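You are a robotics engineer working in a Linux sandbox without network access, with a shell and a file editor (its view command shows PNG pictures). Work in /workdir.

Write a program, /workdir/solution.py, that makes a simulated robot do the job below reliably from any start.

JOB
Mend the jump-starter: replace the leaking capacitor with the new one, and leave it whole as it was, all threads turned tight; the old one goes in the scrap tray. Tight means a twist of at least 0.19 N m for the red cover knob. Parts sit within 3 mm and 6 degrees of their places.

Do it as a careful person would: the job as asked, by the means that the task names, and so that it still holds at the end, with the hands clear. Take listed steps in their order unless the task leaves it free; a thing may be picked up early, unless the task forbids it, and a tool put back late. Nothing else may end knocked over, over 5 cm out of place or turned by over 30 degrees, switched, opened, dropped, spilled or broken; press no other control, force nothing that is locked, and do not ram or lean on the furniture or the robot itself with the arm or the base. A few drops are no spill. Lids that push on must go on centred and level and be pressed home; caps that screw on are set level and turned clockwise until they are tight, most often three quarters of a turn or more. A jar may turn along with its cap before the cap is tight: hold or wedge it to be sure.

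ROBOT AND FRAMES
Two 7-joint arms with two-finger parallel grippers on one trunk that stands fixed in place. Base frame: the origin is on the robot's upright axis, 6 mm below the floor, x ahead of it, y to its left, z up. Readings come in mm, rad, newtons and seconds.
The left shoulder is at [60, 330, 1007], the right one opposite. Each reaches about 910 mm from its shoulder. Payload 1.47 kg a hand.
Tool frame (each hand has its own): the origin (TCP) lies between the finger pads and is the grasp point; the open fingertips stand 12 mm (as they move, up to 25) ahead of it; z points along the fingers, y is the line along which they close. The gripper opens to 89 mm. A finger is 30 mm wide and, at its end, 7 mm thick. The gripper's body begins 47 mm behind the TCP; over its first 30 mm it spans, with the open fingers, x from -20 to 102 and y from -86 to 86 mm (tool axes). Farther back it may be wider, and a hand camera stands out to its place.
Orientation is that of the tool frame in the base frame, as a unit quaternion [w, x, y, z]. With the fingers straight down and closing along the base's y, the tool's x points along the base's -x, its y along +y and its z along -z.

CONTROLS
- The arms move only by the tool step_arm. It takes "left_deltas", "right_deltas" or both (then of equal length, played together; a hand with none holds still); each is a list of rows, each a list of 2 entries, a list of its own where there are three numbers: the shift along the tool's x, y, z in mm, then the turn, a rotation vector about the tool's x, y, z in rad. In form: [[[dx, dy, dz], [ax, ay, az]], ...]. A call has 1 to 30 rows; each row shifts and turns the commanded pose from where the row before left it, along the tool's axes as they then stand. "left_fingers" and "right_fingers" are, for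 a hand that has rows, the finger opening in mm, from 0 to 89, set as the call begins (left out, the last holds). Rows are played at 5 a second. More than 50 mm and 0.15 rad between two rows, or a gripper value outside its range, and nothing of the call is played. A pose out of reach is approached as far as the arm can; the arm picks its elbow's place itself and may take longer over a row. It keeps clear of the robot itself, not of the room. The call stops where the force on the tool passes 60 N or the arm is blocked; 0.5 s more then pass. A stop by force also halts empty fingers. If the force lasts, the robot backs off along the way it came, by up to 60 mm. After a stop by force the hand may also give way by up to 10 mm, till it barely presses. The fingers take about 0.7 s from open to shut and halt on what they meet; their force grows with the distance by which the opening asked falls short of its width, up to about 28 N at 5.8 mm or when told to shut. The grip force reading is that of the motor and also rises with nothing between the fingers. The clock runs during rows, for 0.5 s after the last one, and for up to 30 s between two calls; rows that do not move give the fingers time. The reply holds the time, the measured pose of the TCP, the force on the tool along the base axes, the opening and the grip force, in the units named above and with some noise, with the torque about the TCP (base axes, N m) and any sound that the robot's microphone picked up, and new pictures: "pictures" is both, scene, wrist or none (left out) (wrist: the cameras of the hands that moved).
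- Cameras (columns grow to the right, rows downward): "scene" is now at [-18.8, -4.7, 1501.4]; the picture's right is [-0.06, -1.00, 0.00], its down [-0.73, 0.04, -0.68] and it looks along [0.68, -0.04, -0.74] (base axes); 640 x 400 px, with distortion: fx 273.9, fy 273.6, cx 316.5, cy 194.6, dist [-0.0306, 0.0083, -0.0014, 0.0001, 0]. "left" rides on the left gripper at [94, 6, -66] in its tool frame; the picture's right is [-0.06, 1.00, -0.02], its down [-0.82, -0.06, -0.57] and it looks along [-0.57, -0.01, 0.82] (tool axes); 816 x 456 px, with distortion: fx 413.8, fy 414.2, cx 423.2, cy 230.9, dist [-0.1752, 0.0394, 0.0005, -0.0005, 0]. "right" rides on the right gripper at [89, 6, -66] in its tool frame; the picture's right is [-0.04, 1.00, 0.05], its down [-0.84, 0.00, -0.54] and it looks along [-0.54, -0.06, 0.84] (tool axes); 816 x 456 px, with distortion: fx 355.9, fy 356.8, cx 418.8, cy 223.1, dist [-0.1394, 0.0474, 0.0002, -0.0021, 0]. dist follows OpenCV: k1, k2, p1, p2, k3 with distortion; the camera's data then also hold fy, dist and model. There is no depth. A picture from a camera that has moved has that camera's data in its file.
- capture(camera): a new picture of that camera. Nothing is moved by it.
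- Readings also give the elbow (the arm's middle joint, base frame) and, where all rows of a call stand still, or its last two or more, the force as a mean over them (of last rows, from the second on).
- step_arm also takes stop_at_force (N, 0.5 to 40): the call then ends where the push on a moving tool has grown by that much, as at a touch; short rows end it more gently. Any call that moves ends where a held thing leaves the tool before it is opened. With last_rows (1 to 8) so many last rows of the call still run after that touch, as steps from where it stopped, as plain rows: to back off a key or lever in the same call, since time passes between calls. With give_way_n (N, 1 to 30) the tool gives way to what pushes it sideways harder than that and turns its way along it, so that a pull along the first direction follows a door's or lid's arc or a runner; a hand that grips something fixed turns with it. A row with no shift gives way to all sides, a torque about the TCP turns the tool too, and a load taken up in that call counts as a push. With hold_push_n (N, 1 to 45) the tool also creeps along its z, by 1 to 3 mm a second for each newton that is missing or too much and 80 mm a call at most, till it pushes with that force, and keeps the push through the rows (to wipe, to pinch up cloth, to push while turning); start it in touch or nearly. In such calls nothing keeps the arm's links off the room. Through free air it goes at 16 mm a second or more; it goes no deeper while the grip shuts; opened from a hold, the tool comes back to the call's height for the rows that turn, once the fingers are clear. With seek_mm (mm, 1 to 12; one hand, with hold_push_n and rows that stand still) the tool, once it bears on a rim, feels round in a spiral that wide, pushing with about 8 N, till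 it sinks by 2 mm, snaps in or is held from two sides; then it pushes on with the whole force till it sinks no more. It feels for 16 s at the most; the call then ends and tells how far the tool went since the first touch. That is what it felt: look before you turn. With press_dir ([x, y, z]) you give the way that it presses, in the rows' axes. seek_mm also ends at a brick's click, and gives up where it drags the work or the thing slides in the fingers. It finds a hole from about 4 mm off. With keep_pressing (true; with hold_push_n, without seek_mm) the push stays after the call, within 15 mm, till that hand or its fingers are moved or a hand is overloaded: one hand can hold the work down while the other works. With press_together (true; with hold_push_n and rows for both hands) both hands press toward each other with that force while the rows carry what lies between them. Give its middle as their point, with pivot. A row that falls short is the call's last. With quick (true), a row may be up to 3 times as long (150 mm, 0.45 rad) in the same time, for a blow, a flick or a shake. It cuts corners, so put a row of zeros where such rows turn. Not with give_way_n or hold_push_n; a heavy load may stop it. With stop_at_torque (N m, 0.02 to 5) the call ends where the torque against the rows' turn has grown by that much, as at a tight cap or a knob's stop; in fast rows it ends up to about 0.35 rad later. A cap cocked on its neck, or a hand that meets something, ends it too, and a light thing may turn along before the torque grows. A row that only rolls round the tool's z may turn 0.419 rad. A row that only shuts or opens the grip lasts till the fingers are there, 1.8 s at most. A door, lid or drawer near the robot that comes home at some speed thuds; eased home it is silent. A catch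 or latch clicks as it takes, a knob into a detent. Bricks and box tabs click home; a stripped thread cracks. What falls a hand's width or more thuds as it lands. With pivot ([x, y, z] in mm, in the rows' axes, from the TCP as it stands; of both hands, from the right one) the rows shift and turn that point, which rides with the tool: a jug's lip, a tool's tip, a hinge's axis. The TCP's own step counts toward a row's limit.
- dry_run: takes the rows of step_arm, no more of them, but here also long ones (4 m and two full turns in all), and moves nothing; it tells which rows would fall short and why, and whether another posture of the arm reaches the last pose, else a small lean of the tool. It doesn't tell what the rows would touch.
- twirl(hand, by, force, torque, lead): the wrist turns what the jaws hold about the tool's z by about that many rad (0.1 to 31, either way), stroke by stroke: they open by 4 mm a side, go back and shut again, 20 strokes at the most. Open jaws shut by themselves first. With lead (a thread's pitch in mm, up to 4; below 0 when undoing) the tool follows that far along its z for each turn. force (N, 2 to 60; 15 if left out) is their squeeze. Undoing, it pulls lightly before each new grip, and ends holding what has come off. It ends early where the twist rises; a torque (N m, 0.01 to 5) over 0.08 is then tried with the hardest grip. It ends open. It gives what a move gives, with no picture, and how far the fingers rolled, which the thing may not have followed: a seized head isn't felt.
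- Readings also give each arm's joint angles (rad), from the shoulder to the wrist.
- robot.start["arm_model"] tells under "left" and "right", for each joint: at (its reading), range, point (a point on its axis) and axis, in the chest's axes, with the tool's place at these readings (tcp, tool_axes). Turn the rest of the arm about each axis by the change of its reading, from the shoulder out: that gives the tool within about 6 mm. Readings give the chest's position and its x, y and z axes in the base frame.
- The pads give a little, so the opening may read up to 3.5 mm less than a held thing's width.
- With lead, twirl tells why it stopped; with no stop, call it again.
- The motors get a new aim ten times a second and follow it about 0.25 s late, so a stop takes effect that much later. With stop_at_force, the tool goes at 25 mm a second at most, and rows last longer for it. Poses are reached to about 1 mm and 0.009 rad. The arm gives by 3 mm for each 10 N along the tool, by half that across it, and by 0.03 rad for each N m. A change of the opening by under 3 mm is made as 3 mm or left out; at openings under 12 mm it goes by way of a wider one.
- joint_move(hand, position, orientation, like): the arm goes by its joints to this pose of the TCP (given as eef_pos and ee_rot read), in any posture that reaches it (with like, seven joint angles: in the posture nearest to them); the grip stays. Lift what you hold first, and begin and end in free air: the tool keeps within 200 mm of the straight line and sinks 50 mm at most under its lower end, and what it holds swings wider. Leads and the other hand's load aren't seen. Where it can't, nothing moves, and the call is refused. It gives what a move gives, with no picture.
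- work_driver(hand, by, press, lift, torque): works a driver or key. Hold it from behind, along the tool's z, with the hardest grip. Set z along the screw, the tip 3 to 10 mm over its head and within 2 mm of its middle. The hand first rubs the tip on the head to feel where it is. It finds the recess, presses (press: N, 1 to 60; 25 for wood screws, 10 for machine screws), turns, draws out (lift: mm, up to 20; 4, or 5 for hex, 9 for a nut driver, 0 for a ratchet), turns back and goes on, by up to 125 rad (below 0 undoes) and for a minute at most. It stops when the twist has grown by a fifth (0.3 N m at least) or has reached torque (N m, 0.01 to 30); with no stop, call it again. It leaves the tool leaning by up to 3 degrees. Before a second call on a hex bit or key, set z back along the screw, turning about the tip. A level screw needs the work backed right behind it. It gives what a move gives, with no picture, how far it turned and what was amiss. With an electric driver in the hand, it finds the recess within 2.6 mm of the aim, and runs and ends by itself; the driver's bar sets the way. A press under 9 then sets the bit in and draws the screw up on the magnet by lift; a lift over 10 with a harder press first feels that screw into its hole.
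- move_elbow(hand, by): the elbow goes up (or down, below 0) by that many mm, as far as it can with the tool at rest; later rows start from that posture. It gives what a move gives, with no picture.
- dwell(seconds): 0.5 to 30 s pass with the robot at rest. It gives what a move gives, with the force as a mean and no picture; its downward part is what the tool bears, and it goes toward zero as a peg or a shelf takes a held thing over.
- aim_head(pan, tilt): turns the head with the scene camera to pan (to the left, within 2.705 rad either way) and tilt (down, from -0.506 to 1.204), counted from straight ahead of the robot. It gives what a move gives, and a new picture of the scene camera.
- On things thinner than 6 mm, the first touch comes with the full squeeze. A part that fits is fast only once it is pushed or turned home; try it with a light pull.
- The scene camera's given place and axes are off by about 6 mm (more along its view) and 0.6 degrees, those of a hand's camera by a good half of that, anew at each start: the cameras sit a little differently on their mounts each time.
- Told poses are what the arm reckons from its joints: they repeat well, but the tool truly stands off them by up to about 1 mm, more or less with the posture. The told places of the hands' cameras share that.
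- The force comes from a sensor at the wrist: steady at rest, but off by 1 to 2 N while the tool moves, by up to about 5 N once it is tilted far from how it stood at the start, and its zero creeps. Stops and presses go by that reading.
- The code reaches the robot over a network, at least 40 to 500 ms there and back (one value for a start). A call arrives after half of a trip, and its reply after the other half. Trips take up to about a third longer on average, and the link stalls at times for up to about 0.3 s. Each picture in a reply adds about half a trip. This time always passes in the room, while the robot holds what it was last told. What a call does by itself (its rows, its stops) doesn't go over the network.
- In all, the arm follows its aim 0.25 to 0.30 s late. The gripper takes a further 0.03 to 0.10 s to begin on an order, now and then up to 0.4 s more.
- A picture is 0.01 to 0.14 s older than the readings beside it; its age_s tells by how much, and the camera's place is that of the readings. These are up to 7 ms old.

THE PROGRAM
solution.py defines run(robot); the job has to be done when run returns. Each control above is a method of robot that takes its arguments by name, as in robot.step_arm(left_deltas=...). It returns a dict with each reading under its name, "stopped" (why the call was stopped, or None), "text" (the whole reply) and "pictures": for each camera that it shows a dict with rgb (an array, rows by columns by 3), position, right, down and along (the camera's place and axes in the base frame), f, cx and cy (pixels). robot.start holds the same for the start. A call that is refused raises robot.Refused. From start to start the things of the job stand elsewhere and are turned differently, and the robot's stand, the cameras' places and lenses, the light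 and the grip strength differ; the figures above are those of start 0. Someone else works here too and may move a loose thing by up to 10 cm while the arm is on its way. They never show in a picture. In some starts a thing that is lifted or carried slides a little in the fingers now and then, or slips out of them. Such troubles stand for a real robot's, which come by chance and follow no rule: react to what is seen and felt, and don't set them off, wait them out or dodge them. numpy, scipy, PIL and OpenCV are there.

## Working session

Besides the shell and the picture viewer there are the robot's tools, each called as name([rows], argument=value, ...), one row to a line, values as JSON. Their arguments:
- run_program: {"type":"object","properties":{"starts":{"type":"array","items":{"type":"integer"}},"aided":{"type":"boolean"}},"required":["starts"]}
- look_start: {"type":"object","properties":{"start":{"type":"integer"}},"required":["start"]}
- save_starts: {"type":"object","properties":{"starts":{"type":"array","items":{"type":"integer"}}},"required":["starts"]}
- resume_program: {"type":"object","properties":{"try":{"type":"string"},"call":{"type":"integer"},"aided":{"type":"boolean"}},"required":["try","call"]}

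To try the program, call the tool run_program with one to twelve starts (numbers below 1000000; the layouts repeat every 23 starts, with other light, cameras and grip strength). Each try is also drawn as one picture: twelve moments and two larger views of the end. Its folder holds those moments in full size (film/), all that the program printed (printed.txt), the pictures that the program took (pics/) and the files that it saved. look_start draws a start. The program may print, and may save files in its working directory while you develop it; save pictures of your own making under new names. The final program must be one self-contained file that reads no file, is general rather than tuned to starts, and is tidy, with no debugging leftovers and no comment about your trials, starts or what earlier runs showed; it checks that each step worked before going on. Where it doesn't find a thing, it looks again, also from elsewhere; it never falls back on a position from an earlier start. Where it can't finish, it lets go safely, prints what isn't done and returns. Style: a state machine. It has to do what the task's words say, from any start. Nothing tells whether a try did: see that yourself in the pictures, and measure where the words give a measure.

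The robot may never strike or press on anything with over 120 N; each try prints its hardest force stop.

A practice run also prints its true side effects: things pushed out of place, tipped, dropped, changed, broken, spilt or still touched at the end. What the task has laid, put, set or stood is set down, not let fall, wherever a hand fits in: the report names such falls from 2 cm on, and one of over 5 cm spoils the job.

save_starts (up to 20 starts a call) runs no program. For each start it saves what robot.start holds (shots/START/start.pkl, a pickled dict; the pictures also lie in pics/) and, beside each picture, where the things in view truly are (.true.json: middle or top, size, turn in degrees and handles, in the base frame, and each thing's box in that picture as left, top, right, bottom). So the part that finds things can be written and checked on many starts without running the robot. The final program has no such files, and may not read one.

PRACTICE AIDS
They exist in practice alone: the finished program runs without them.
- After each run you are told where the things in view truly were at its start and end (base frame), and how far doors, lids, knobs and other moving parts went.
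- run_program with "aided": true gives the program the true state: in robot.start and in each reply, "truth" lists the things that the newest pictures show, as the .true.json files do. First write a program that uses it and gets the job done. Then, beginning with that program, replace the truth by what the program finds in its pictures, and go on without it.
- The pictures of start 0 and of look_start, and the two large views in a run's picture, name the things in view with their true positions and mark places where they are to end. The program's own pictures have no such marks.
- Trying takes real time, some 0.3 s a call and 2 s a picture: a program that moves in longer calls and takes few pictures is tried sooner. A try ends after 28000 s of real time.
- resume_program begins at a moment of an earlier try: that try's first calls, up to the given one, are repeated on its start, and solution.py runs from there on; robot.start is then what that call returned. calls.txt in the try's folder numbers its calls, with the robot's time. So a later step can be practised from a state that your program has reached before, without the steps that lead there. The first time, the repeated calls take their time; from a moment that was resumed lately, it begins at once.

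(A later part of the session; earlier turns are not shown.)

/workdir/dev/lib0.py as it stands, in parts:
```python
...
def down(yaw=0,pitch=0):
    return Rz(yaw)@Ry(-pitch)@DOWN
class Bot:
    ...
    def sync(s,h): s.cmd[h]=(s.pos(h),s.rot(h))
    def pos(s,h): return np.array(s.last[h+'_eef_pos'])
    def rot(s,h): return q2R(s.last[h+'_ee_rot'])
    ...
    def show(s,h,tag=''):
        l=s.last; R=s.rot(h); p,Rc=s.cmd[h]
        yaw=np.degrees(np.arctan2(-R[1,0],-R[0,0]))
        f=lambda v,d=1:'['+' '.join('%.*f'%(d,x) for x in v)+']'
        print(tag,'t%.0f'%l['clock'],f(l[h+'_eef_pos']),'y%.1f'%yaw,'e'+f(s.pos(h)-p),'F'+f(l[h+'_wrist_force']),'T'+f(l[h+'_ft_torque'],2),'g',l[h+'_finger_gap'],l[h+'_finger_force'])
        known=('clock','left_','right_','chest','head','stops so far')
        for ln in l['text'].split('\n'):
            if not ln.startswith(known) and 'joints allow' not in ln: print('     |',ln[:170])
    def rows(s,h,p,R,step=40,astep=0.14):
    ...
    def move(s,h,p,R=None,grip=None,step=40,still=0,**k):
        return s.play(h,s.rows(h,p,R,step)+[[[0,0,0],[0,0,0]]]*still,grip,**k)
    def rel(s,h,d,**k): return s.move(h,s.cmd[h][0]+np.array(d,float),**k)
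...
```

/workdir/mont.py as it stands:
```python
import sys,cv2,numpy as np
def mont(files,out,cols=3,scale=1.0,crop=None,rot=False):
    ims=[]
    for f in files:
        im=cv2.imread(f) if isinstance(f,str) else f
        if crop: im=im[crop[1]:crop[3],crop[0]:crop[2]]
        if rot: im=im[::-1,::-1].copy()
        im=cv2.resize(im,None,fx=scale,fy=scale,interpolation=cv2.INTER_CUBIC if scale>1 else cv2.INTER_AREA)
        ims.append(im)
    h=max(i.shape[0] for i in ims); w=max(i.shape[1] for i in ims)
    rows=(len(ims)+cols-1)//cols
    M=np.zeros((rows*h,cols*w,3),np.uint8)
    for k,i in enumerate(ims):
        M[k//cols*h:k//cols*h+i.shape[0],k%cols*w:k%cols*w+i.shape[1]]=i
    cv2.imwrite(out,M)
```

run_program(starts=[1,3,15,24,26,38], aided=true)

```text
start 1: the program ran to its end; ended at 225 s after 96 calls; force stops 0; side effects: none; picture: runs/010_start1/film.png
truly, at the start (base frame, mm): capacitor middle [804.0, 196.0, 770.0], turned 20.0 degrees; black cover middle [703.0, 151.0, 801.0], turned -76.0 degrees; red cover knob middle [687.0, 216.0, 829.0], turned -76.0 degrees; red cover knob middle [720.0, 86.0, 829.0], turned -76.0 degrees; jump scrap top [689.0, -44.0, 744.0], turned -73.0 degrees; boxed cell middle [605.0, -167.0, 758.0], turned -76.0 degrees; jump-starter case middle [702.0, 151.0, 786.0], turned -76.0 degrees; scrap tray middle [689.0, -44.0, 755.0], turned -73.0 degrees; shipping label middle [733.0, -331.0, 816.0], turned -85.0 degrees; card pack middle [739.0, -158.0, 753.0], turned -132.0 degrees
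truly, at the end (base frame, mm): capacitor middle [804.0, 196.0, 770.0], turned 20.0 degrees; black cover middle [704.0, 152.0, 801.0], turned -76.0 degrees; red cover knob middle [634.0, 291.0, 748.0], turned -87.0 degrees; red cover knob middle [720.0, 87.0, 829.0], turned -54.0 degrees; jump scrap top [691.0, -52.0, 744.0], turned -68.0 degrees; jump-starter case middle [703.0, 152.0, 786.0], turned -76.0 degrees; scrap tray middle [691.0, -52.0, 755.0], turned -68.0 degrees; card pack middle [739.0, -158.0, 753.0], turned -132.0 degrees; boxed cell middle [605.0, -167.0, 758.0], turned -76.0 degrees; leaflet middle [1003.0, 102.0, 873.0], turned -92.0 degrees; shipping label middle [733.0, -331.0, 816.0], turned -85.0 degrees
   T red cover knob [634.0, 291.0, 748.0] -87.0 0 [741.0, 755.0] 
       T red cover knob [720.0, 87.0, 829.0] -76.0 0 [822.0, 836.0] 
on knob t96 [717.8 91.9 857.4] y13.3 e[-2.2 5.9 8.4] F[2.2 -2.3 10.0] T[-0.26 -0.13 0.02] g 40.0 2.4
turn0 t99 [717.7 95.9 859.8] y51.7 e[0.0 0.0 0.0] F[-0.2 0.3 0.7] T[-0.02 -0.01 0.00] g 0.0 21.7
     | stopped in row 4 (left hand): the held thing left the tool; the commanded pose is now the measured one
turn1 t105 [717.4 96.2 860.4] y113.7 e[-0.3 0.3 0.2] F[-0.1 0.8 0.4] T[-0.11 -0.01 0.00] g 0.0 22.8
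turn10 t161 [717.2 96.0 868.8] y113.5 e[-0.5 0.1 2.8] F[-0.1 0.4 -0.3] T[-0.06 -0.02 0.00] g 0.0 22.2
up t163 [717.2 96.4 888.2] y113.5 e[-0.5 0.5 2.2] F[-0.3 0.3 0.0] T[-0.03 -0.04 0.00] g 0.0 23.0
set t174 [479.9 61.0 761.5] y62.4 e[-98.1 -230.0 0.5] F[-0.3 0.0 0.0] T[0.00 -0.05 0.00] g 0.0 23.1
       T red cover knob [634.0, 291.0, 748.0] -87.0 0 [741.0, 755.0] 
       T red cover knob [720.0, 87.0, 829.0] -54.0 0 [822.0, 836.0] 
cover t185 [660.7 107.6 818.7] y166.4 e[-42.3 -43.4 1.7] F[-0.5 0.2 -0.3] T[-0.03 -0.09 0.00] g 0.0 21.1
lift t187 [661.3 107.9 829.0] y166.4 e[-41.7 -43.1 2.0] F[-0.4 0.0 -0.2] T[-0.01 -0.06 -0.01] g 0.0 21.7
lift t189 [660.8 107.7 837.9] y166.4 e[-42.2 -43.3 0.9] F[-0.3 0.3 -0.1] T[-0.04 -0.05 0.00] g 0.0 20.7
lift t191 [661.0 108.0 848.2] y166.4 e[-42.0 -43.0 1.2] F[-0.3 0.3 -0.2] T[-0.04 -0.06 -0.01] g 0.0 21.2
lift t193 [661.3 108.8 858.2] y166.4 e[-41.7 -42.2 1.2] F[-0.2 0.2 0.0] T[-0.04 -0.04 -0.01] g 0.0 20.8
lift t194 [661.1 108.2 868.5] y166.4 e[-41.9 -42.8 1.5] F[-0.3 0.3 0.0] T[-0.05 -0.04 -0.01] g 0.0 21.6
lift t196 [660.9 108.0 878.2] y166.4 e[-42.1 -43.0 1.2] F[-0.1 0.4 -0.4] T[-0.06 -0.01 0.00] g 0.0 21.3
       T capacitor [804.0, 196.0, 770.0] 20.0 0 [741.0, 800.0] 
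       T black cover [704.0, 152.0, 801.0] -76.0 0 [780.0, 822.0] 
       T red cover knob [634.0, 291.0, 748.0] -87.0 0 [741.0, 755.0] 
       T red cover knob [720.0, 87.0, 829.0] -54.0 0 [822.0, 836.0] 
       T jump-starter case [703.0, 152.0, 786.0] -76.0 0 [741.0, 831.0] 
set t204 [615.6 18.3 766.8] y166.6 e[12.6 -132.7 0.8] F[-0.3 0.7 -0.1] T[-0.11 -0.04 0.00] g 0.0 20.9
       T capacitor [804.0, 196.0, 770.0] 20.0 0 [741.0, 800.0] 
       T black cover [704.0, 152.0, 801.0] -76.0 0 [780.0, 822.0] 
       T red cover knob [634.0, 291.0, 748.0] -87.0 0 [741.0, 755.0] 
       T red cover knob [720.0, 87.0, 829.0] -54.0 0 [822.0, 836.0] 
       T jump-starter case [703.0, 152.0, 786.0] -76.0 0 [741.0, 831.0]

start 3: the program ran to its end; ended at 236 s after 108 calls; force stops 0; side effects: none; picture: runs/010_start3/film.png
truly, at the start (base frame, mm): capacitor middle [772.0, 218.0, 766.0], turned -94.0 degrees; black cover middle [672.0, 149.0, 797.0], turned -98.0 degrees; red cover knob middle [682.0, 216.0, 825.0], turned -98.0 degrees; red cover knob middle [663.0, 82.0, 825.0], turned -98.0 degrees; jump scrap top [664.0, -12.0, 740.0], turned -97.0 degrees; boxed cell middle [629.0, -161.0, 755.0], turned -114.0 degrees; jump-starter case middle [671.0, 149.0, 782.0], turned -98.0 degrees; scrap tray middle [664.0, -12.0, 750.0], turned -97.0 degrees; card pack middle [715.0, -199.0, 747.0], turned -92.0 degrees; shipping label middle [697.0, -331.0, 811.0], turned -88.0 degrees; label feeder middle [730.0, -330.0, 773.0], turned -88.0 degrees
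truly, at the end (base frame, mm): capacitor middle [678.0, 189.0, 783.0], turned -99.0 degrees; capacitor middle [672.0, 148.0, 783.0], turned -99.0 degrees; capacitor middle [772.0, 218.0, 766.0], turned -94.0 degrees; black cover middle [573.0, 148.0, 757.0], turned -98.0 degrees; red cover knob middle [603.0, 289.0, 743.0], turned 180.0 degrees; red cover knob middle [546.0, 289.0, 743.0], turned -177.0 degrees; leaking capacitor middle [666.0, 108.0, 783.0], turned -99.0 degrees; jump scrap top [664.0, -12.0, 740.0], turned -97.0 degrees; jump-starter case middle [671.0, 149.0, 782.0], turned -99.0 degrees; scrap tray middle [664.0, -12.0, 750.0], turned -97.0 degrees; leaflet middle [956.0, 191.0, 869.0], turned -90.0 degrees; boxed cell middle [629.0, -161.0, 755.0], turned -114.0 degrees; card pack middle [715.0, -199.0, 747.0], turned -92.0 degrees; shipping label middle [697.0, -331.0, 811.0], turned -88.0 degrees; label feeder middle [730.0, -330.0, 773.0], turned -88.0 degrees
1.9 e[-1.3 0.3 5.6] F[0.1 -0.3 -0.5] T[0.05 0.01 0.00] g 26.0 28.4
up t185 [661.4 82.0 878.9] y171.9 e[-1.6 0.0 5.6] F[-0.1 -0.3 -0.6] T[0.04 -0.01 0.00] g 26.0 28.2
set t193 [546.0 289.1 768.6] y-0.2 e[0.0 0.0 0.0] F[0.0 -0.1 0.1] T[0.04 0.01 0.00] g 26.0 27.6
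     | stopped in row 8 (left hand): the force on the tool changed by as much as was asked; the commanded pose now lies on the row's line, as far along as the tool got
       T red cover knob [603.0, 289.0, 743.0] 180.0 0 [736.0, 750.0] 
       T red cover knob [546.0, 289.0, 743.0] -177.0 0 [736.0, 750.0] 
cover t201 [672.8 149.7 812.9] y82.0 e[0.8 0.7 -0.1] F[0.2 -0.2 -0.3] T[0.00 0.06 0.01] g 49.2 28.1
lift t203 [672.4 149.5 823.1] y82.0 e[0.4 0.5 0.1] F[0.1 -0.3 -2.0] T[0.05 0.01 0.01] g 49.2 27.5
lift t205 [672.8 149.9 832.0] y82.0 e[0.8 0.9 -1.0] F[0.2 -0.4 -2.0] T[0.07 0.01 0.01] g 49.2 28.2
lift t206 [672.4 150.1 842.8] y82.0 e[0.4 1.1 -0.2] F[0.1 -0.3 -2.0] T[0.05 0.02 0.01] g 49.2 27.7
lift t208 [672.3 149.7 852.3] y82.0 e[0.3 0.7 -0.7] F[0.0 -0.2 -2.1] T[0.03 0.00 0.01] g 49.2 27.9
lift t210 [672.3 149.7 861.8] y82.0 e[0.3 0.7 -1.2] F[0.0 -0.2 -2.1] T[0.04 -0.01 0.01] g 48.8 27.4
lift t212 [672.5 149.2 871.3] y82.0 e[0.5 0.2 -1.7] F[0.0 -0.2 -2.3] T[0.03 0.02 0.01] g 48.8 27.9
       T capacitor [772.0, 218.0, 766.0] -94.0 0 [736.0, 796.0] 
       T black cover [672.0, 148.0, 856.0] -99.0 0 [834.0, 877.0] 
       T red cover knob [603.0, 289.0, 743.0] 180.0 0 [736.0, 750.0] 
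       T red cover knob [546.0, 289.0, 743.0] -177.0 0 [736.0, 750.0] 
       T leaking capacitor [666.0, 108.0, 783.0] -99.0 0 [753.0, 813.0] 
       T jump-starter case [671.0, 149.0, 782.0] -99.0 0 [736.0, 828.0] 
set t217 [572.9 148.9 773.5] y81.9 e[0.0 0.0 0.0] F[0.1 -0.5 -0.5] T[0.07 0.03 -0.01] g 48.8 27.9
     | stopped in row 11 (left hand): the force on the tool changed by as much as was asked; the commanded pose now lies on the row's line, as far along as the tool got
       T capacitor [678.0, 189.0, 783.0] -99.0 0 [753.0, 813.0] 
       T capacitor [672.0, 148.0, 783.0] -99.0 0 [753.0, 813.0] 
       T capacitor [772.0, 218.0, 766.0] -94.0 0 [736.0, 796.0] 
       T black cover [573.0, 148.0, 757.0] -98.0 0 [736.0, 779.0] 
       T red cover knob [603.0, 289.0, 743.0] 180.0 0 [736.0, 750.0] 
       T red cover knob [546.0, 289.0, 743.0] -177.0 0 [736.0, 750.0] 
       T leaking capacitor [666.0, 108.0, 783.0] -99.0 0 [753.0, 813.0] 
       T jump-starter case [671.0, 149.0, 782.0] -99.0 0 [736.0, 828.0]

start 15: the program ran to its end; ended at 300 s after 116 calls; force stops 0; side effects: none; picture: runs/010_start15/film.png
truly, at the start (base frame, mm): capacitor middle [709.0, 239.0, 762.0], turned 38.0 degrees; black cover middle [662.0, 63.0, 793.0], turned -100.0 degrees; red cover knob middle [674.0, 129.0, 821.0], turned -100.0 degrees; red cover knob middle [650.0, -4.0, 821.0], turned -100.0 degrees; jump scrap top [641.0, -124.0, 736.0], turned -67.0 degrees; jump-starter case middle [661.0, 63.0, 778.0], turned -100.0 degrees; boxed cell middle [574.0, -337.0, 753.0], turned -119.0 degrees; scrap tray middle [641.0, -124.0, 747.0], turned -67.0 degrees; card pack middle [683.0, -251.0, 744.0], turned -73.0 degrees; shipping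 label middle [688.0, -446.0, 807.0], turned -86.0 degrees
truly, at the end (base frame, mm): capacitor middle [666.0, 102.0, 779.0], turned -99.0 degrees; capacitor middle [709.0, 239.0, 762.0], turned 38.0 degrees; capacitor middle [653.0, 21.0, 779.0], turned -99.0 degrees; black cover middle [561.0, 61.0, 753.0], turned -100.0 degrees; red cover knob middle [592.0, 202.0, 739.0], turned 122.0 degrees; red cover knob middle [536.0, 203.0, 739.0], turned 117.0 degrees; leaking capacitor middle [660.0, 61.0, 779.0], turned -99.0 degrees; jump scrap top [641.0, -124.0, 736.0], turned -67.0 degrees; jump-starter case middle [659.0, 62.0, 778.0], turned -99.0 degrees; scrap tray middle [641.0, -124.0, 747.0], turned -67.0 degrees; leaflet middle [929.0, 42.0, 865.0], turned -97.0 degrees; card pack middle [683.0, -251.0, 744.0], turned -73.0 degrees; boxed cell middle [574.0, -337.0, 753.0], turned -119.0 degrees; shipping label middle [688.0, -446.0, 807.0], turned -86.0 degrees
3.6] y169.9 e[-1.1 -0.2 3.5] F[-0.2 -0.2 0.2] T[0.04 -0.04 0.00] g 26.0 27.8
up t240 [649.2 -3.9 874.1] y169.9 e[-0.8 0.1 4.0] F[-0.4 -0.3 0.1] T[0.05 -0.06 0.00] g 26.0 27.3
set t249 [536.8 203.2 762.7] y-0.1 e[0.0 0.0 0.0] F[-0.3 -0.2 0.6] T[0.05 -0.06 0.00] g 26.0 28.2
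     | stopped in row 9 (left hand): the force on the tool changed by as much as was asked; the commanded pose now lies on the row's line, as far along as the tool got
       T red cover knob [592.0, 202.0, 739.0] 122.0 0 [732.0, 746.0] 
       T red cover knob [536.0, 203.0, 739.0] 117.0 0 [732.0, 746.0] 
cover t260 [661.8 63.5 809.3] y79.9 e[-0.2 0.5 0.3] F[-2.7 -0.1 0.6] T[0.11 0.01 0.01] g 49.1 28.2
lift t262 [661.7 63.3 819.1] y79.9 e[-0.3 0.3 0.1] F[-0.4 -0.4 -1.2] T[0.08 -0.04 0.00] g 49.1 27.3
lift t264 [662.3 63.9 828.7] y79.9 e[0.3 0.9 -0.3] F[-0.3 -0.3 -1.6] T[0.06 -0.06 -0.01] g 49.1 27.6
lift t266 [662.2 63.6 838.5] y79.9 e[0.2 0.6 -0.5] F[-0.4 -0.4 -1.6] T[0.07 -0.05 0.00] g 49.1 27.7
lift t268 [662.3 63.4 848.8] y79.9 e[0.3 0.4 -0.2] F[-0.3 -0.2 -1.4] T[0.04 -0.05 0.00] g 49.1 28.3
lift t270 [662.2 63.6 858.5] y79.9 e[0.2 0.6 -0.5] F[-0.2 -0.4 -1.5] T[0.07 -0.04 0.00] g 49.1 27.6
lift t272 [661.9 63.7 868.2] y79.9 e[-0.1 0.7 -0.8] F[-0.1 -0.5 -1.5] T[0.09 -0.03 -0.01] g 49.1 27.6
       T capacitor [709.0, 239.0, 762.0] 38.0 0 [732.0, 792.0] 
       T capacitor [653.0, 21.0, 779.0] -99.0 0 [749.0, 809.0] 
       T black cover [661.0, 61.0, 852.0] -99.0 1 [830.0, 873.0] 
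       T red cover knob [592.0, 202.0, 739.0] 122.0 0 [732.0, 746.0] 
       T red cover knob [536.0, 203.0, 739.0] 117.0 0 [732.0, 746.0] 
       T jump-starter case [659.0, 62.0, 778.0] -99.0 0 [732.0, 823.0] 
set t279 [561.8 63.6 769.8] y79.9 e[0.0 0.0 0.0] F[-0.1 -0.6 -1.6] T[0.10 -0.01 0.00] g 48.8 26.9
     | stopped in row 11 (left hand): the force on the tool changed by as much as was asked; the commanded pose now lies on the row's line, as far along as the tool got
       T capacitor [666.0, 102.0, 779.0] -99.0 0 [749.0, 809.0] 
       T capacitor [709.0, 239.0, 762.0] 38.0 0 [732.0, 792.0] 
       T capacitor [653.0, 21.0, 779.0] -99.0 0 [749.0, 809.0] 
       T black cover [561.0, 61.0, 753.0] -100.0 0 [732.0, 775.0] 
       T red cover knob [592.0, 202.0, 739.0] 122.0 0 [732.0, 746.0] 
       T red cover knob [536.0, 203.0, 739.0] 117.0 0 [732.0, 746.0] 
       T leaking capacitor [660.0, 61.0, 779.0] -99.0 0 [749.0, 809.0] 
       T jump-starter case [659.0, 62.0, 778.0] -99.0 0 [732.0, 823.0]

start 24: the program ran to its end; ended at 210 s after 96 calls; force stops 0; side effects: none; picture: runs/010_start24/film.png
truly, at the start (base frame, mm): capacitor middle [804.0, 196.0, 770.0], turned 20.0 degrees; black cover middle [703.0, 151.0, 801.0], turned -76.0 degrees; red cover knob middle [687.0, 216.0, 829.0], turned -76.0 degrees; red cover knob middle [720.0, 86.0, 829.0], turned -76.0 degrees; jump scrap top [689.0, -44.0, 744.0], turned -73.0 degrees; jump-starter case middle [703.0, 151.0, 786.0], turned -76.0 degrees; boxed cell middle [605.0, -167.0, 758.0], turned -76.0 degrees
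truly, at the end (base frame, mm): capacitor middle [804.0, 196.0, 770.0], turned 20.0 degrees; black cover middle [704.0, 152.0, 801.0], turned -76.0 degrees; red cover knob middle [632.0, 291.0, 748.0], turned -87.0 degrees; red cover knob middle [720.0, 87.0, 829.0], turned -26.0 degrees; jump scrap top [690.0, -51.0, 744.0], turned -69.0 degrees; jump-starter case middle [702.0, 152.0, 786.0], turned -76.0 degrees; scrap tray middle [690.0, -51.0, 755.0], turned -69.0 degrees; card pack middle [739.0, -158.0, 753.0], turned -132.0 degrees; boxed cell middle [605.0, -167.0, 758.0], turned -76.0 degrees; leaflet middle [1003.0, 102.0, 873.0], turned -92.0 degrees; shipping label middle [733.0, -331.0, 816.0], turned -85.0 degrees
 T red cover knob [632.0, 291.0, 748.0] -87.0 0 [741.0, 755.0] 
       T red cover knob [720.0, 87.0, 829.0] -76.0 0 [822.0, 836.0] 
on knob t89 [717.8 93.4 857.7] y13.3 e[-2.2 7.4 8.7] F[1.7 -2.7 10.1] T[-0.24 -0.12 -0.01] g 40.0 2.5
turn0 t92 [716.2 95.3 860.0] y51.4 e[0.0 0.0 0.0] F[-0.8 0.3 1.0] T[0.03 -0.01 -0.01] g 0.0 21.6
     | stopped in row 4 (left hand): the held thing left the tool; the commanded pose is now the measured one
turn1 t98 [715.9 92.9 860.1] y113.1 e[-0.3 -2.4 -0.3] F[0.3 0.3 -0.4] T[-0.05 0.03 0.00] g 0.0 22.8
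turn10 t151 [715.3 93.0 868.3] y113.3 e[-0.9 -2.3 2.1] F[-0.3 0.0 -0.2] T[0.01 -0.06 0.01] g 0.0 22.8
up t153 [715.3 93.3 888.3] y113.3 e[-0.9 -2.0 2.1] F[-0.3 -0.2 -0.4] T[0.03 -0.05 0.00] g 0.0 22.4
set t164 [477.7 64.3 762.0] y61.6 e[-100.3 -226.7 1.0] F[-0.3 -0.1 -0.2] T[0.01 -0.03 0.00] g 0.0 22.7
       T red cover knob [632.0, 291.0, 748.0] -87.0 0 [741.0, 755.0] 
       T red cover knob [720.0, 87.0, 829.0] -26.0 0 [822.0, 836.0] 
cover t174 [660.2 107.4 818.7] y165.6 e[-42.8 -43.6 1.7] F[-0.4 -0.1 -0.2] T[0.00 -0.07 -0.01] g 0.0 16.4
lift t176 [660.7 107.4 828.6] y165.6 e[-42.3 -43.6 1.6] F[-0.5 -0.1 -0.2] T[0.01 -0.07 0.00] g 0.0 16.8
lift t177 [660.5 107.6 838.7] y165.6 e[-42.5 -43.4 1.7] F[-0.3 0.0 -0.1] T[0.00 -0.05 0.00] g 0.0 15.7
lift t179 [660.2 107.8 848.2] y165.6 e[-42.8 -43.2 1.2] F[-0.4 0.0 -0.2] T[0.00 -0.05 -0.01] g 0.0 15.9
lift t181 [660.3 107.8 858.5] y165.6 e[-42.7 -43.2 1.5] F[-0.3 0.0 -0.4] T[0.00 -0.05 0.00] g 0.0 16.4
lift t182 [660.4 107.8 868.0] y165.6 e[-42.6 -43.2 1.0] F[-0.4 -0.1 -0.2] T[0.01 -0.06 -0.01] g 0.0 16.2
lift t184 [659.7 107.8 877.5] y165.6 e[-43.3 -43.2 0.5] F[-0.2 0.0 -0.2] T[0.01 -0.04 0.00] g 0.0 16.5
       T capacitor [804.0, 196.0, 770.0] 20.0 0 [741.0, 800.0] 
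       T black cover [704.0, 152.0, 801.0] -76.0 0 [780.0, 822.0] 
       T red cover knob [632.0, 291.0, 748.0] -87.0 0 [741.0, 755.0] 
       T red cover knob [720.0, 87.0, 829.0] -26.0 0 [822.0, 836.0] 
       T jump-starter case [702.0, 152.0, 786.0] -76.0 0 [741.0, 831.0] 
set t191 [613.1 19.5 766.4] y165.6 e[10.1 -131.5 0.4] F[-0.4 0.0 -0.1] T[0.00 -0.06 0.00] g 0.0 16.1
       T capacitor [804.0, 196.0, 770.0] 20.0 0 [741.0, 800.0] 
       T black cover [704.0, 152.0, 801.0] -76.0 0 [780.0, 822.0] 
       T red cover knob [632.0, 291.0, 748.0] -87.0 0 [741.0, 755.0] 
       T red cover knob [720.0, 87.0, 829.0] -26.0 0 [822.0, 836.0] 
       T jump-starter case [702.0, 152.0, 786.0] -76.0 0 [741.0, 831.0]

start 26: the program ran to its end; ended at 239 s after 108 calls; force stops 0; side effects: none; picture: runs/010_start26/film.png
truly, at the start (base frame, mm): capacitor middle [772.0, 218.0, 766.0], turned -94.0 degrees; black cover middle [672.0, 149.0, 797.0], turned -98.0 degrees; red cover knob middle [682.0, 216.0, 825.0], turned -98.0 degrees; red cover knob middle [663.0, 82.0, 825.0], turned -98.0 degrees; jump scrap top [664.0, -12.0, 740.0], turned -97.0 degrees; boxed cell middle [629.0, -161.0, 755.0], turned -114.0 degrees; scrap tray middle [664.0, -12.0, 750.0], turned -97.0 degrees; card pack middle [715.0, -199.0, 747.0], turned -92.0 degrees; shipping label middle [697.0, -331.0, 811.0], turned -88.0 degrees; jump-starter case middle [671.0, 149.0, 782.0], turned -98.0 degrees; label feeder middle [730.0, -330.0, 773.0], turned -88.0 degrees
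truly, at the end (base frame, mm): capacitor middle [677.0, 188.0, 783.0], turned -99.0 degrees; capacitor middle [671.0, 147.0, 783.0], turned -99.0 degrees; capacitor middle [772.0, 218.0, 766.0], turned -94.0 degrees; black cover middle [571.0, 147.0, 757.0], turned -99.0 degrees; red cover knob middle [601.0, 289.0, 743.0], turned -174.0 degrees; red cover knob middle [545.0, 290.0, 743.0], turned -168.0 degrees; leaking capacitor middle [664.0, 106.0, 783.0], turned -99.0 degrees; jump scrap top [664.0, -12.0, 740.0], turned -97.0 degrees; jump-starter case middle [670.0, 147.0, 782.0], turned -99.0 degrees; scrap tray middle [664.0, -12.0, 750.0], turned -97.0 degrees; leaflet middle [956.0, 191.0, 869.0], turned -90.0 degrees; boxed cell middle [629.0, -161.0, 755.0], turned -114.0 degrees; card pack middle [715.0, -199.0, 747.0], turned -92.0 degrees; shipping label middle [697.0, -331.0, 811.0], turned -88.0 degrees; label feeder middle [730.0, -330.0, 773.0], turned -88.0 degrees
.4 -0.8 -0.5] T[-0.06 0.12 0.00] g 25.6 27.5
up t190 [661.8 82.6 878.1] y172.0 e[-1.2 0.6 4.8] F[-0.4 0.4 -0.1] T[-0.05 -0.04 0.00] g 25.6 28.0
set t198 [547.5 289.7 768.2] y-0.1 e[0.0 0.0 0.0] F[-0.4 0.1 0.4] T[-0.02 -0.06 0.01] g 25.6 27.8
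     | stopped in row 8 (left hand): the force on the tool changed by as much as was asked; the commanded pose now lies on the row's line, as far along as the tool got
       T red cover knob [601.0, 289.0, 743.0] -174.0 0 [736.0, 750.0] 
       T red cover knob [545.0, 290.0, 743.0] -168.0 0 [736.0, 750.0] 
cover t207 [672.1 149.4 812.4] y81.9 e[0.1 0.4 -0.6] F[-0.1 0.0 0.2] T[0.00 -0.01 0.00] g 49.2 27.8
lift t209 [672.1 149.1 822.0] y81.9 e[0.1 0.1 -1.0] F[-0.5 0.3 -0.8] T[-0.02 -0.03 -0.01] g 49.2 27.7
lift t211 [671.5 149.1 832.6] y81.9 e[-0.5 0.1 -0.4] F[-0.3 0.3 -1.0] T[-0.05 -0.05 0.01] g 49.2 27.9
lift t212 [671.6 149.0 842.1] y81.9 e[-0.4 -0.0 -0.9] F[-0.2 0.3 -0.8] T[-0.03 -0.02 0.00] g 49.2 27.6
lift t214 [671.2 149.6 852.1] y81.9 e[-0.8 0.6 -0.9] F[-0.3 0.3 -0.6] T[-0.04 -0.04 0.01] g 49.2 27.8
lift t216 [671.5 149.4 862.1] y81.9 e[-0.5 0.4 -0.9] F[-0.1 0.1 -0.8] T[-0.01 -0.02 0.00] g 49.2 27.2
lift t217 [671.5 149.3 871.8] y81.9 e[-0.5 0.3 -1.2] F[0.0 0.2 -0.9] T[-0.02 0.00 0.00] g 49.2 27.4
       T capacitor [772.0, 218.0, 766.0] -94.0 0 [736.0, 796.0] 
       T black cover [671.0, 146.0, 856.0] -99.0 0 [835.0, 877.0] 
       T red cover knob [601.0, 289.0, 743.0] -174.0 0 [736.0, 750.0] 
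       T red cover knob [545.0, 290.0, 743.0] -168.0 0 [736.0, 750.0] 
       T leaking capacitor [664.0, 106.0, 783.0] -99.0 0 [753.0, 813.0] 
       T jump-starter case [670.0, 147.0, 782.0] -99.0 0 [736.0, 828.0] 
set t223 [572.0 149.3 772.9] y81.9 e[0.0 0.0 0.0] F[-0.4 0.4 0.6] T[-0.06 -0.08 0.01] g 49.2 27.2
     | stopped in row 10 (left hand): the force on the tool changed by as much as was asked; the commanded pose now lies on the row's line, as far along as the tool got
       T capacitor [677.0, 188.0, 783.0] -99.0 0 [753.0, 813.0] 
       T capacitor [671.0, 147.0, 783.0] -99.0 0 [753.0, 813.0] 
       T capacitor [772.0, 218.0, 766.0] -94.0 0 [736.0, 796.0] 
       T black cover [571.0, 147.0, 757.0] -99.0 0 [736.0, 779.0] 
       T red cover knob [601.0, 289.0, 743.0] -174.0 0 [736.0, 750.0] 
       T red cover knob [545.0, 290.0, 743.0] -168.0 0 [736.0, 750.0] 
       T leaking capacitor [664.0, 106.0, 783.0] -99.0 0 [753.0, 813.0] 
       T jump-starter case [670.0, 147.0, 782.0] -99.0 0 [736.0, 828.0]

start 38: the program ran to its end; ended at 277 s after 116 calls; force stops 0; side effects: none; picture: runs/010_start38/film.png
truly, at the start (base frame, mm): capacitor middle [709.0, 239.0, 762.0], turned 38.0 degrees; black cover middle [662.0, 62.0, 793.0], turned -100.0 degrees; red cover knob middle [674.0, 129.0, 821.0], turned -100.0 degrees; red cover knob middle [650.0, -4.0, 821.0], turned -100.0 degrees; jump scrap top [641.0, -124.0, 736.0], turned -67.0 degrees; scrap tray middle [641.0, -124.0, 747.0], turned -67.0 degrees; boxed cell middle [574.0, -338.0, 753.0], turned -119.0 degrees; jump-starter case middle [661.0, 63.0, 778.0], turned -100.0 degrees; card pack middle [683.0, -251.0, 744.0], turned -73.0 degrees; shipping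 label middle [688.0, -446.0, 807.0], turned -86.0 degrees
truly, at the end (base frame, mm): capacitor middle [669.0, 104.0, 779.0], turned -101.0 degrees; capacitor middle [709.0, 239.0, 762.0], turned 38.0 degrees; capacitor middle [654.0, 23.0, 779.0], turned -101.0 degrees; black cover middle [563.0, 64.0, 753.0], turned -101.0 degrees; red cover knob middle [593.0, 200.0, 739.0], turned 122.0 degrees; red cover knob middle [535.0, 204.0, 739.0], turned 124.0 degrees; leaking capacitor middle [661.0, 63.0, 779.0], turned -101.0 degrees; jump scrap top [641.0, -124.0, 736.0], turned -67.0 degrees; jump-starter case middle [660.0, 64.0, 778.0], turned -101.0 degrees; scrap tray middle [641.0, -124.0, 747.0], turned -67.0 degrees; leaflet middle [929.0, 42.0, 865.0], turned -97.0 degrees; card pack middle [683.0, -251.0, 744.0], turned -73.0 degrees; boxed cell middle [574.0, -338.0, 753.0], turned -119.0 degrees; shipping label middle [688.0, -446.0, 807.0], turned -86.0 degrees
 [649.1 -2.6 853.7] y169.7 e[-0.9 1.4 3.6] F[-2.3 0.0 -0.1] T[0.04 0.14 0.02] g 26.0 28.2
up t224 [649.9 -2.3 874.7] y169.7 e[-0.1 1.7 4.6] F[0.4 0.0 0.1] T[0.00 0.07 0.00] g 26.0 27.6
set t233 [535.9 204.0 763.9] y0.2 e[0.0 0.0 0.0] F[0.5 -0.1 0.5] T[0.01 0.05 0.02] g 26.0 27.4
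     | stopped in row 8 (left hand): the force on the tool changed by as much as was asked; the commanded pose now lies on the row's line, as far along as the tool got
       T red cover knob [593.0, 200.0, 739.0] 122.0 0 [732.0, 746.0] 
       T red cover knob [535.0, 204.0, 739.0] 124.0 0 [732.0, 746.0] 
cover t242 [662.0 61.1 809.0] y79.7 e[0.0 -0.9 -0.0] F[0.2 0.0 0.2] T[0.01 0.06 0.01] g 48.9 28.1
lift t244 [662.2 61.3 819.1] y79.6 e[0.2 -0.7 0.1] F[-1.1 -0.3 -0.6] T[0.03 0.01 0.01] g 48.9 28.1
lift t246 [662.6 61.3 829.1] y79.7 e[0.6 -0.7 0.1] F[0.2 0.0 0.1] T[-0.01 0.04 0.01] g 48.9 27.4
lift t248 [662.4 61.3 838.7] y79.7 e[0.4 -0.7 -0.3] F[0.1 -0.2 -0.1] T[0.02 0.01 0.00] g 48.9 27.8
lift t249 [662.0 61.5 849.0] y79.7 e[0.0 -0.5 -0.0] F[0.7 0.1 -0.2] T[-0.03 0.11 0.00] g 48.9 28.0
lift t251 [661.8 61.4 858.8] y79.7 e[-0.2 -0.6 -0.2] F[0.3 -0.1 -0.1] T[0.02 0.05 0.01] g 48.9 27.8
lift t253 [662.5 61.6 868.9] y79.7 e[0.5 -0.4 -0.1] F[0.2 -0.1 -0.2] T[0.01 0.04 0.00] g 48.9 27.4
       T capacitor [709.0, 239.0, 762.0] 38.0 0 [732.0, 792.0] 
       T capacitor [654.0, 23.0, 779.0] -101.0 0 [749.0, 809.0] 
       T black cover [663.0, 64.0, 852.0] -101.0 0 [831.0, 874.0] 
       T red cover knob [593.0, 200.0, 739.0] 122.0 0 [732.0, 746.0] 
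       T red cover knob [535.0, 204.0, 739.0] 124.0 0 [732.0, 746.0] 
       T jump-starter case [660.0, 64.0, 778.0] -101.0 0 [732.0, 823.0] 
set t259 [562.6 61.7 769.9] y79.7 e[0.0 0.0 0.0] F[0.5 -0.1 0.1] T[0.01 0.08 0.02] g 48.9 27.4
     | stopped in row 11 (left hand): the force on the tool changed by as much as was asked; the commanded pose now lies on the row's line, as far along as the tool got
       T capacitor [669.0, 104.0, 779.0] -101.0 0 [749.0, 809.0] 
       T capacitor [709.0, 239.0, 762.0] 38.0 0 [732.0, 792.0] 
       T capacitor [654.0, 23.0, 779.0] -101.0 0 [749.0, 809.0] 
       T black cover [563.0, 64.0, 753.0] -101.0 0 [732.0, 775.0] 
       T red cover knob [593.0, 200.0, 739.0] 122.0 0 [732.0, 746.0] 
       T red cover knob [535.0, 204.0, 739.0] 124.0 0 [732.0, 746.0] 
       T leaking capacitor [661.0, 63.0, 779.0] -101.0 0 [749.0, 809.0] 
       T jump-starter case [660.0, 64.0, 778.0] -101.0 0 [732.0, 823.0]
```

```bash
cd /workdir; ls -l --time-style=full-iso runs/009*/printed.txt
```

```text
ls: cannot access 'runs/009*/printed.txt': No such file or directory
```

```bash
cd /workdir; head -14 runs/010_start1/printed.txt; head -22 runs/010_start3/printed.txt;  python3 -c "
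from mont import *
import glob
f=sorted(glob.glob('runs/010_start3/pics/*left.png'))
g=sorted(glob.glob('runs/010_start38/pics/*left.png'))
mont([f[-8],f[-7],f[-5],f[-2],f[-1],g[-5],g[-3],g[-1]],'/tmp/m.png',2,1,rot=True)
"
```

```text
on knob t4 [687.3 216.0 849.1] y13.8 e[0.3 0.0 0.1] F[-0.3 0.2 0.3] T[-0.03 -0.05 0.00] g 40.0 0.1
turn0 t6 [685.8 215.8 849.3] y164.1 e[-1.2 -0.2 -0.1] F[-4.1 0.5 1.4] T[-0.12 0.04 0.00] g 26.0 28.1
turn1 t13 [686.2 216.0 850.2] y164.3 e[-0.8 0.0 0.4] F[-3.3 0.6 1.5] T[0.03 -0.07 -0.03] g 26.0 28.0
turn10 t66 [687.2 216.2 856.5] y163.9 e[0.2 0.2 0.9] F[1.2 -0.8 -5.1] T[0.05 -0.07 -0.02] g 25.5 27.9
turn11 t73 [687.7 216.4 857.1] y163.9 e[0.7 0.4 1.1] F[0.8 -0.7 -4.8] T[0.04 -0.07 0.01] g 25.5 27.7
turn12 t80 [687.4 216.1 860.4] y164.1 e[0.4 0.1 4.0] F[-0.3 0.2 0.1] T[-0.03 -0.05 -0.01] g 26.0 27.5
up t82 [687.3 216.3 880.3] y164.1 e[0.3 0.3 3.9] F[-0.6 -0.1 -0.1] T[0.01 -0.10 -0.02] g 26.0 28.2
set t90 [633.5 290.7 772.3] y-0.0 e[0.0 0.0 0.0] F[-0.3 0.3 0.2] T[-0.02 -0.03 -0.01] g 26.0 28.6
     | stopped in row 8 (left hand): the force on the tool changed by as much as was asked; the commanded pose now lies on the row's line, as far along as the tool got
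       T red cover knob [634.0, 291.0, 748.0] -87.0 0 [741.0, 755.0] 
       T red cover knob [720.0, 87.0, 829.0] -76.0 0 [822.0, 836.0] 
on knob t96 [717.8 91.9 857.4] y13.3 e[-2.2 5.9 8.4] F[2.2 -2.3 10.0] T[-0.26 -0.13 0.02] g 40.0 2.4
turn0 t99 [717.7 95.9 859.8] y51.7 e[0.0 0.0 0.0] F[-0.2 0.3 0.7] T[-0.02 -0.01 0.00] g 0.0 21.7
     | stopped in row 4 (left hand): the held thing left the tool; the commanded pose is now the measured one
on knob t3 [682.1 216.1 844.5] y22.1 e[0.1 0.1 -0.5] F[0.1 0.0 -0.1] T[0.00 0.02 0.01] g 40.0 0.1
turn0 t6 [682.0 215.9 845.8] y172.2 e[0.0 -0.1 0.4] F[-0.4 -0.2 0.1] T[-0.03 0.02 0.04] g 26.0 27.9
turn1 t11 [682.4 215.9 846.3] y172.3 e[0.4 -0.1 0.5] F[0.0 -0.5 0.2] T[-0.01 -0.01 0.03] g 26.0 27.9
turn10 t60 [682.4 216.3 852.5] y171.9 e[0.4 0.3 0.9] F[0.6 -0.7 -3.9] T[0.01 -0.04 0.03] g 26.0 27.8
turn11 t66 [682.0 216.2 853.3] y172.0 e[0.0 0.2 1.3] F[0.4 -0.9 -4.4] T[0.04 -0.05 0.03] g 26.0 27.9
turn12 t72 [682.5 216.3 853.5] y172.0 e[0.5 0.3 1.1] F[0.6 -0.5 -3.7] T[0.05 -0.03 0.04] g 26.0 27.5
turn13 t78 [682.2 216.2 854.7] y171.9 e[0.2 0.2 1.9] F[0.4 -0.7 -5.5] T[0.09 -0.04 0.03] g 26.0 28.0
turn14 t84 [682.5 216.1 857.4] y171.9 e[0.5 0.1 4.1] F[-0.1 0.1 -0.5] T[-0.02 0.00 0.00] g 26.0 28.1
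up t86 [682.5 215.8 878.0] y171.9 e[0.5 -0.2 4.7] F[0.0 -0.1 -0.3] T[0.00 0.00 0.01] g 26.0 28.0
set t93 [603.1 289.2 767.7] y0.2 e[0.0 0.0 0.0] F[0.0 0.0 0.1] T[0.01 0.00 0.01] g 26.0 27.3
     | stopped in row 7 (left hand): the force on the tool changed by as much as was asked; the commanded pose now lies on the row's line, as far along as the tool got
       T red cover knob [603.0, 289.0, 743.0] 180.0 0 [736.0, 750.0] 
       T red cover knob [663.0, 83.0, 825.0] -98.0 0 [818.0, 832.0] 
on knob t101 [661.4 82.2 846.0] y21.6 e[-1.6 0.2 1.0] F[0.0 0.0 -0.3] T[0.00 0.00 0.00] g 39.2 0.0
turn0 t104 [662.3 82.5 846.7] y172.0 e[-0.7 0.5 1.3] F[2.2 -0.3 -0.3] T[0.01 -0.01 0.01] g 26.0 28.5
turn1 t109 [661.4 82.1 847.5] y172.0 e[-1.6 0.1 1.7] F[0.1 -0.3 -0.3] T[0.02 -0.01 0.02] g 26.0 27.6
turn10 t158 [661.1 82.1 853.8] y171.9 e[-1.9 0.1 2.2] F[0.3 -0.9 -3.3] T[0.02 -0.05 0.04] g 26.0 27.8
turn11 t164 [661.6 81.9 854.4] y171.9 e[-1.4 -0.1 2.4] F[0.5 -0.7 -4.8] T[0.02 -0.03 0.04] g 26.0 28.3
turn12 t171 [662.1 82.1 855.4] y171.9 e[-0.9 0.1 3.0] F[0.0 -0.9 -3.8] T[0.03 -0.05 0.03] g 26.0 27.6
turn13 t177 [661.1 81.9 856.3] y171.9 e[-1.9 -0.1 3.5] F[0.2 -1.0 -4.6] T[0.04 -0.05 0.03] g 26.0 28.3
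turn14 t183 [661.7 82.3 858.9] y171.9 e[-1.3 0.3 5.6] F[0.1 -0.3 -0.5] T[0.05 0.01 0.00] g 26.0 28.4
up t185 [661.4 82.0 878.9] y171.9 e[-1.6 0.0 5.6] F[-0.1 -0.3 -0.6] T[0.04 -0.01 0.00] g 26.0 28.2
```

View /tmp/m.png

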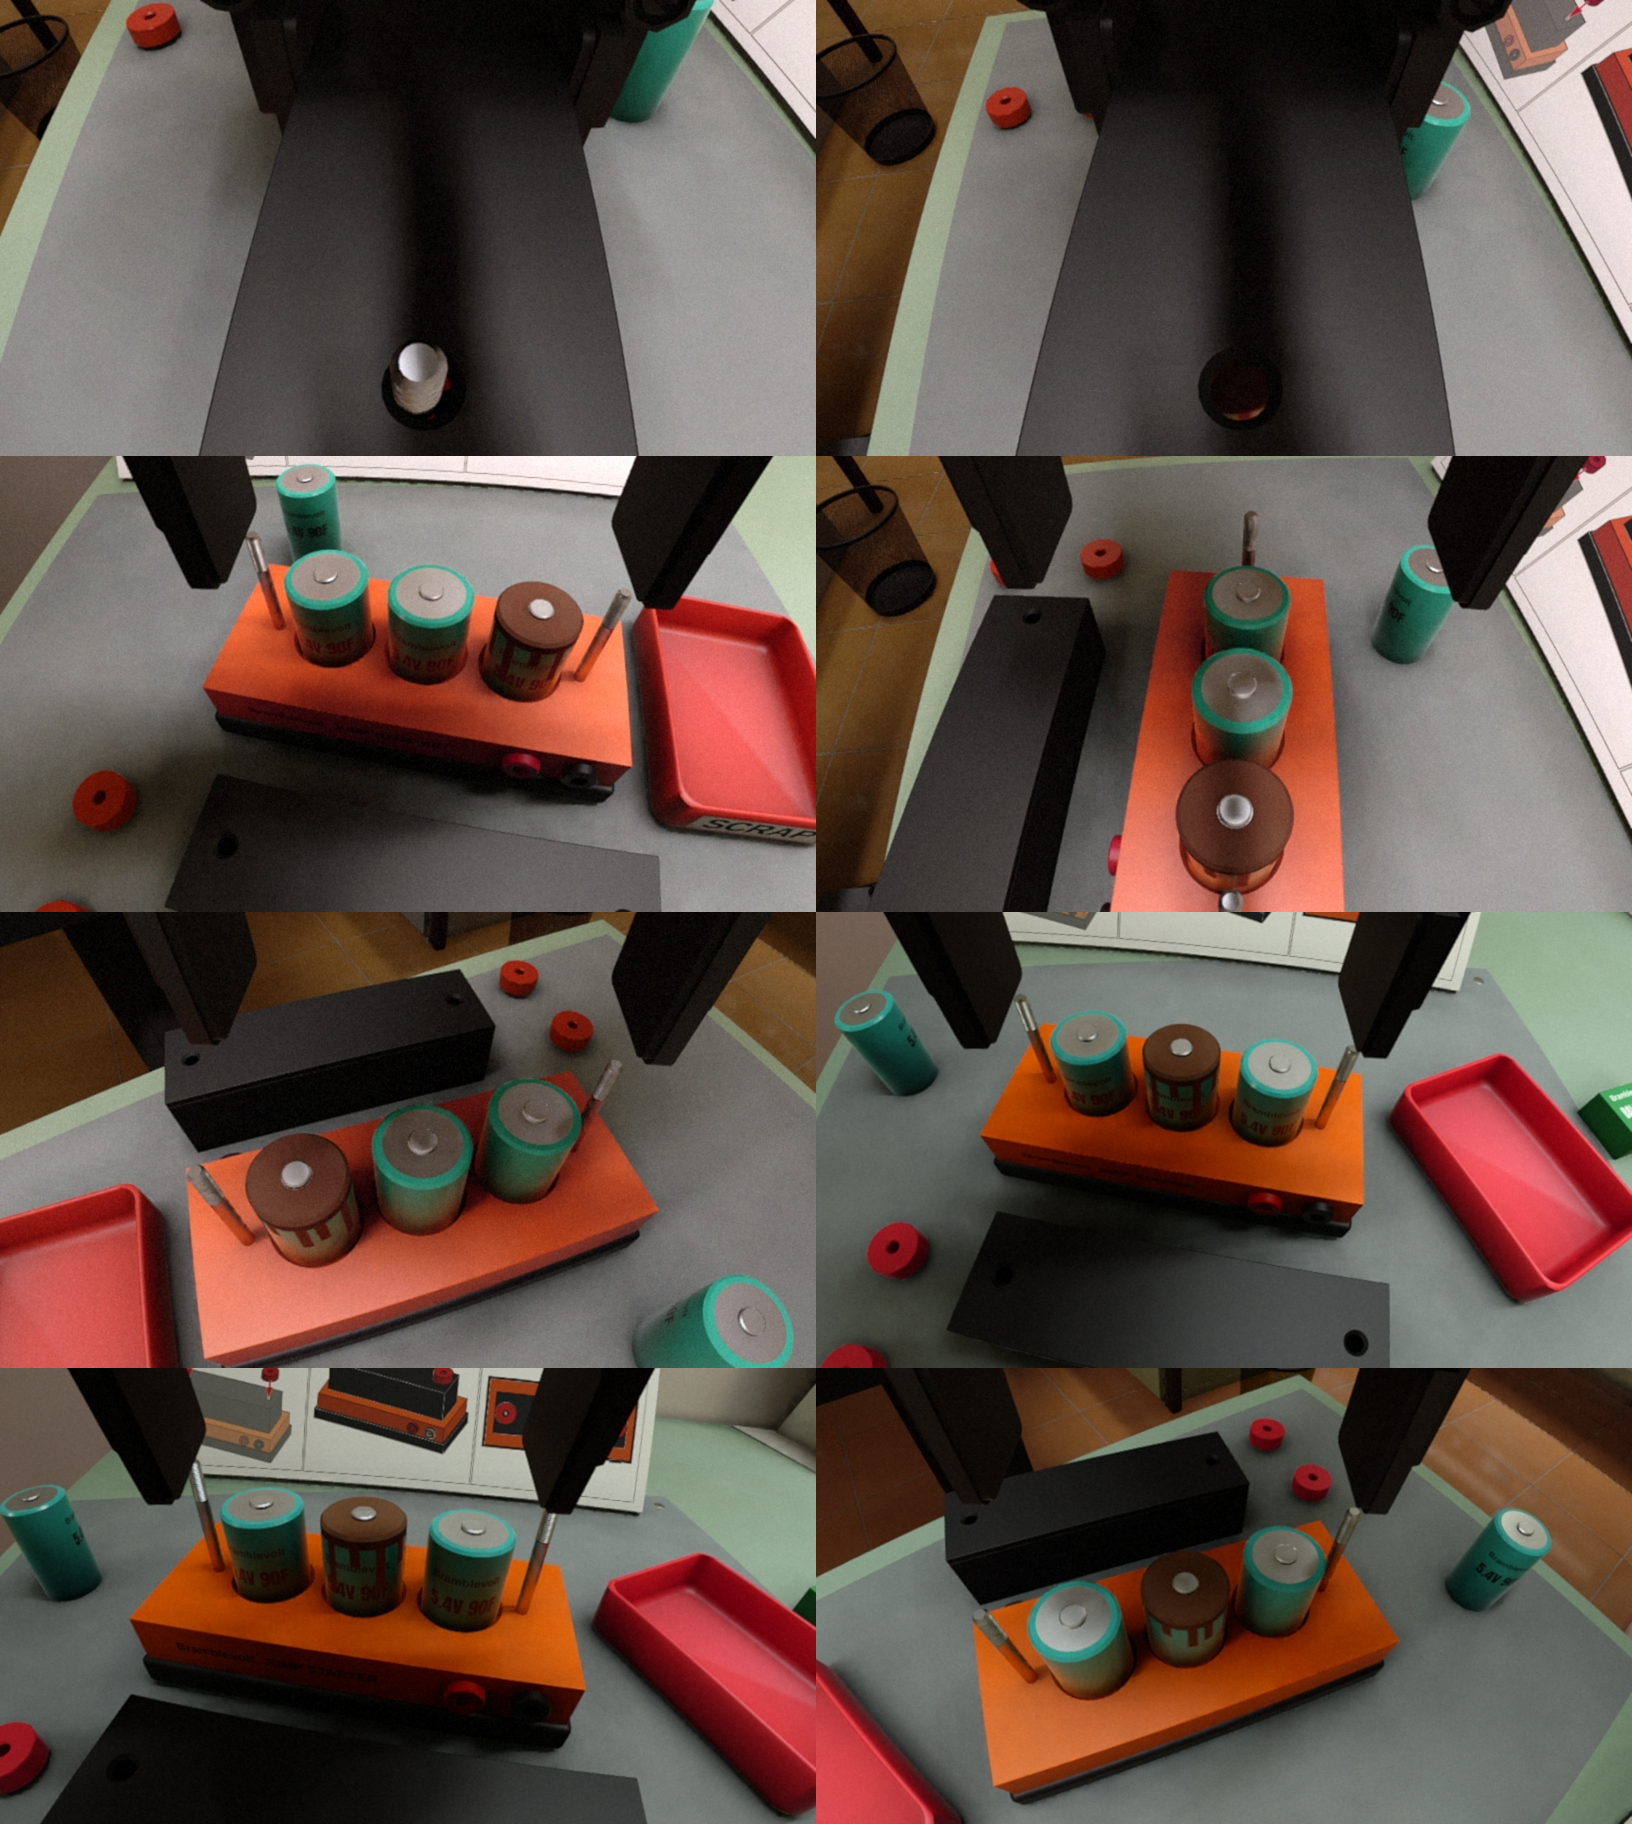

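```bash
cd /workdir; cat > dev/e7.py <<'E'
import sys
Z=[[0,0,0],[0,0,0]]
def run(robot):
    sys.stdout=open('log.txt','w',buffering=1)
    b=Bot(robot)
    for h,sy in(('left',330),('right',-330)):
        S=np.array([60,sy,1007.]); u=np.array([0.92,-0.39*np.sign(sy),0]); u/=np.linalg.norm(u)
        home=b.pos(h)
        def wd():
            R=b.rot(h); W=b.pos(h)-247*R[:,2]-S; ax=W@R[:,2]; rad=np.sqrt(W@W-ax*ax)
            return np.hypot(ax,rad-76)
        for yaw in (0.2,1.57,4.7):
            p=S+u*660; p[2]=900
            b.move(h,p,down(min(yaw,3)))
            b.move(h,p,down(yaw),still=1); b.show(h,'start')
            o=robot.dry_run(**{h+'_deltas':b.rows(h,p+u*80,None,step=5)}); print(o['text'][:300])
            for r in (680,690,695,700,705,710,715):
                p=S+u*r; p[2]=900
                b.move(h,p,still=1); b.show(h,'r%d wd%.0f'%(r,wd()))
            print(b.last[h+'_joint angles'],b.last[h+'_elbow'])
            b.rel(h,-u*50,still=1); b.show(h,'back'); b.sync(h)
        b.move(h,home,down(3));b.move(h,home,down(0.3))
    print({k:v for k,v in o.items()})
E
cat dev/lib0.py dev/e7.py > solution.py
```

```text
(no output)
```

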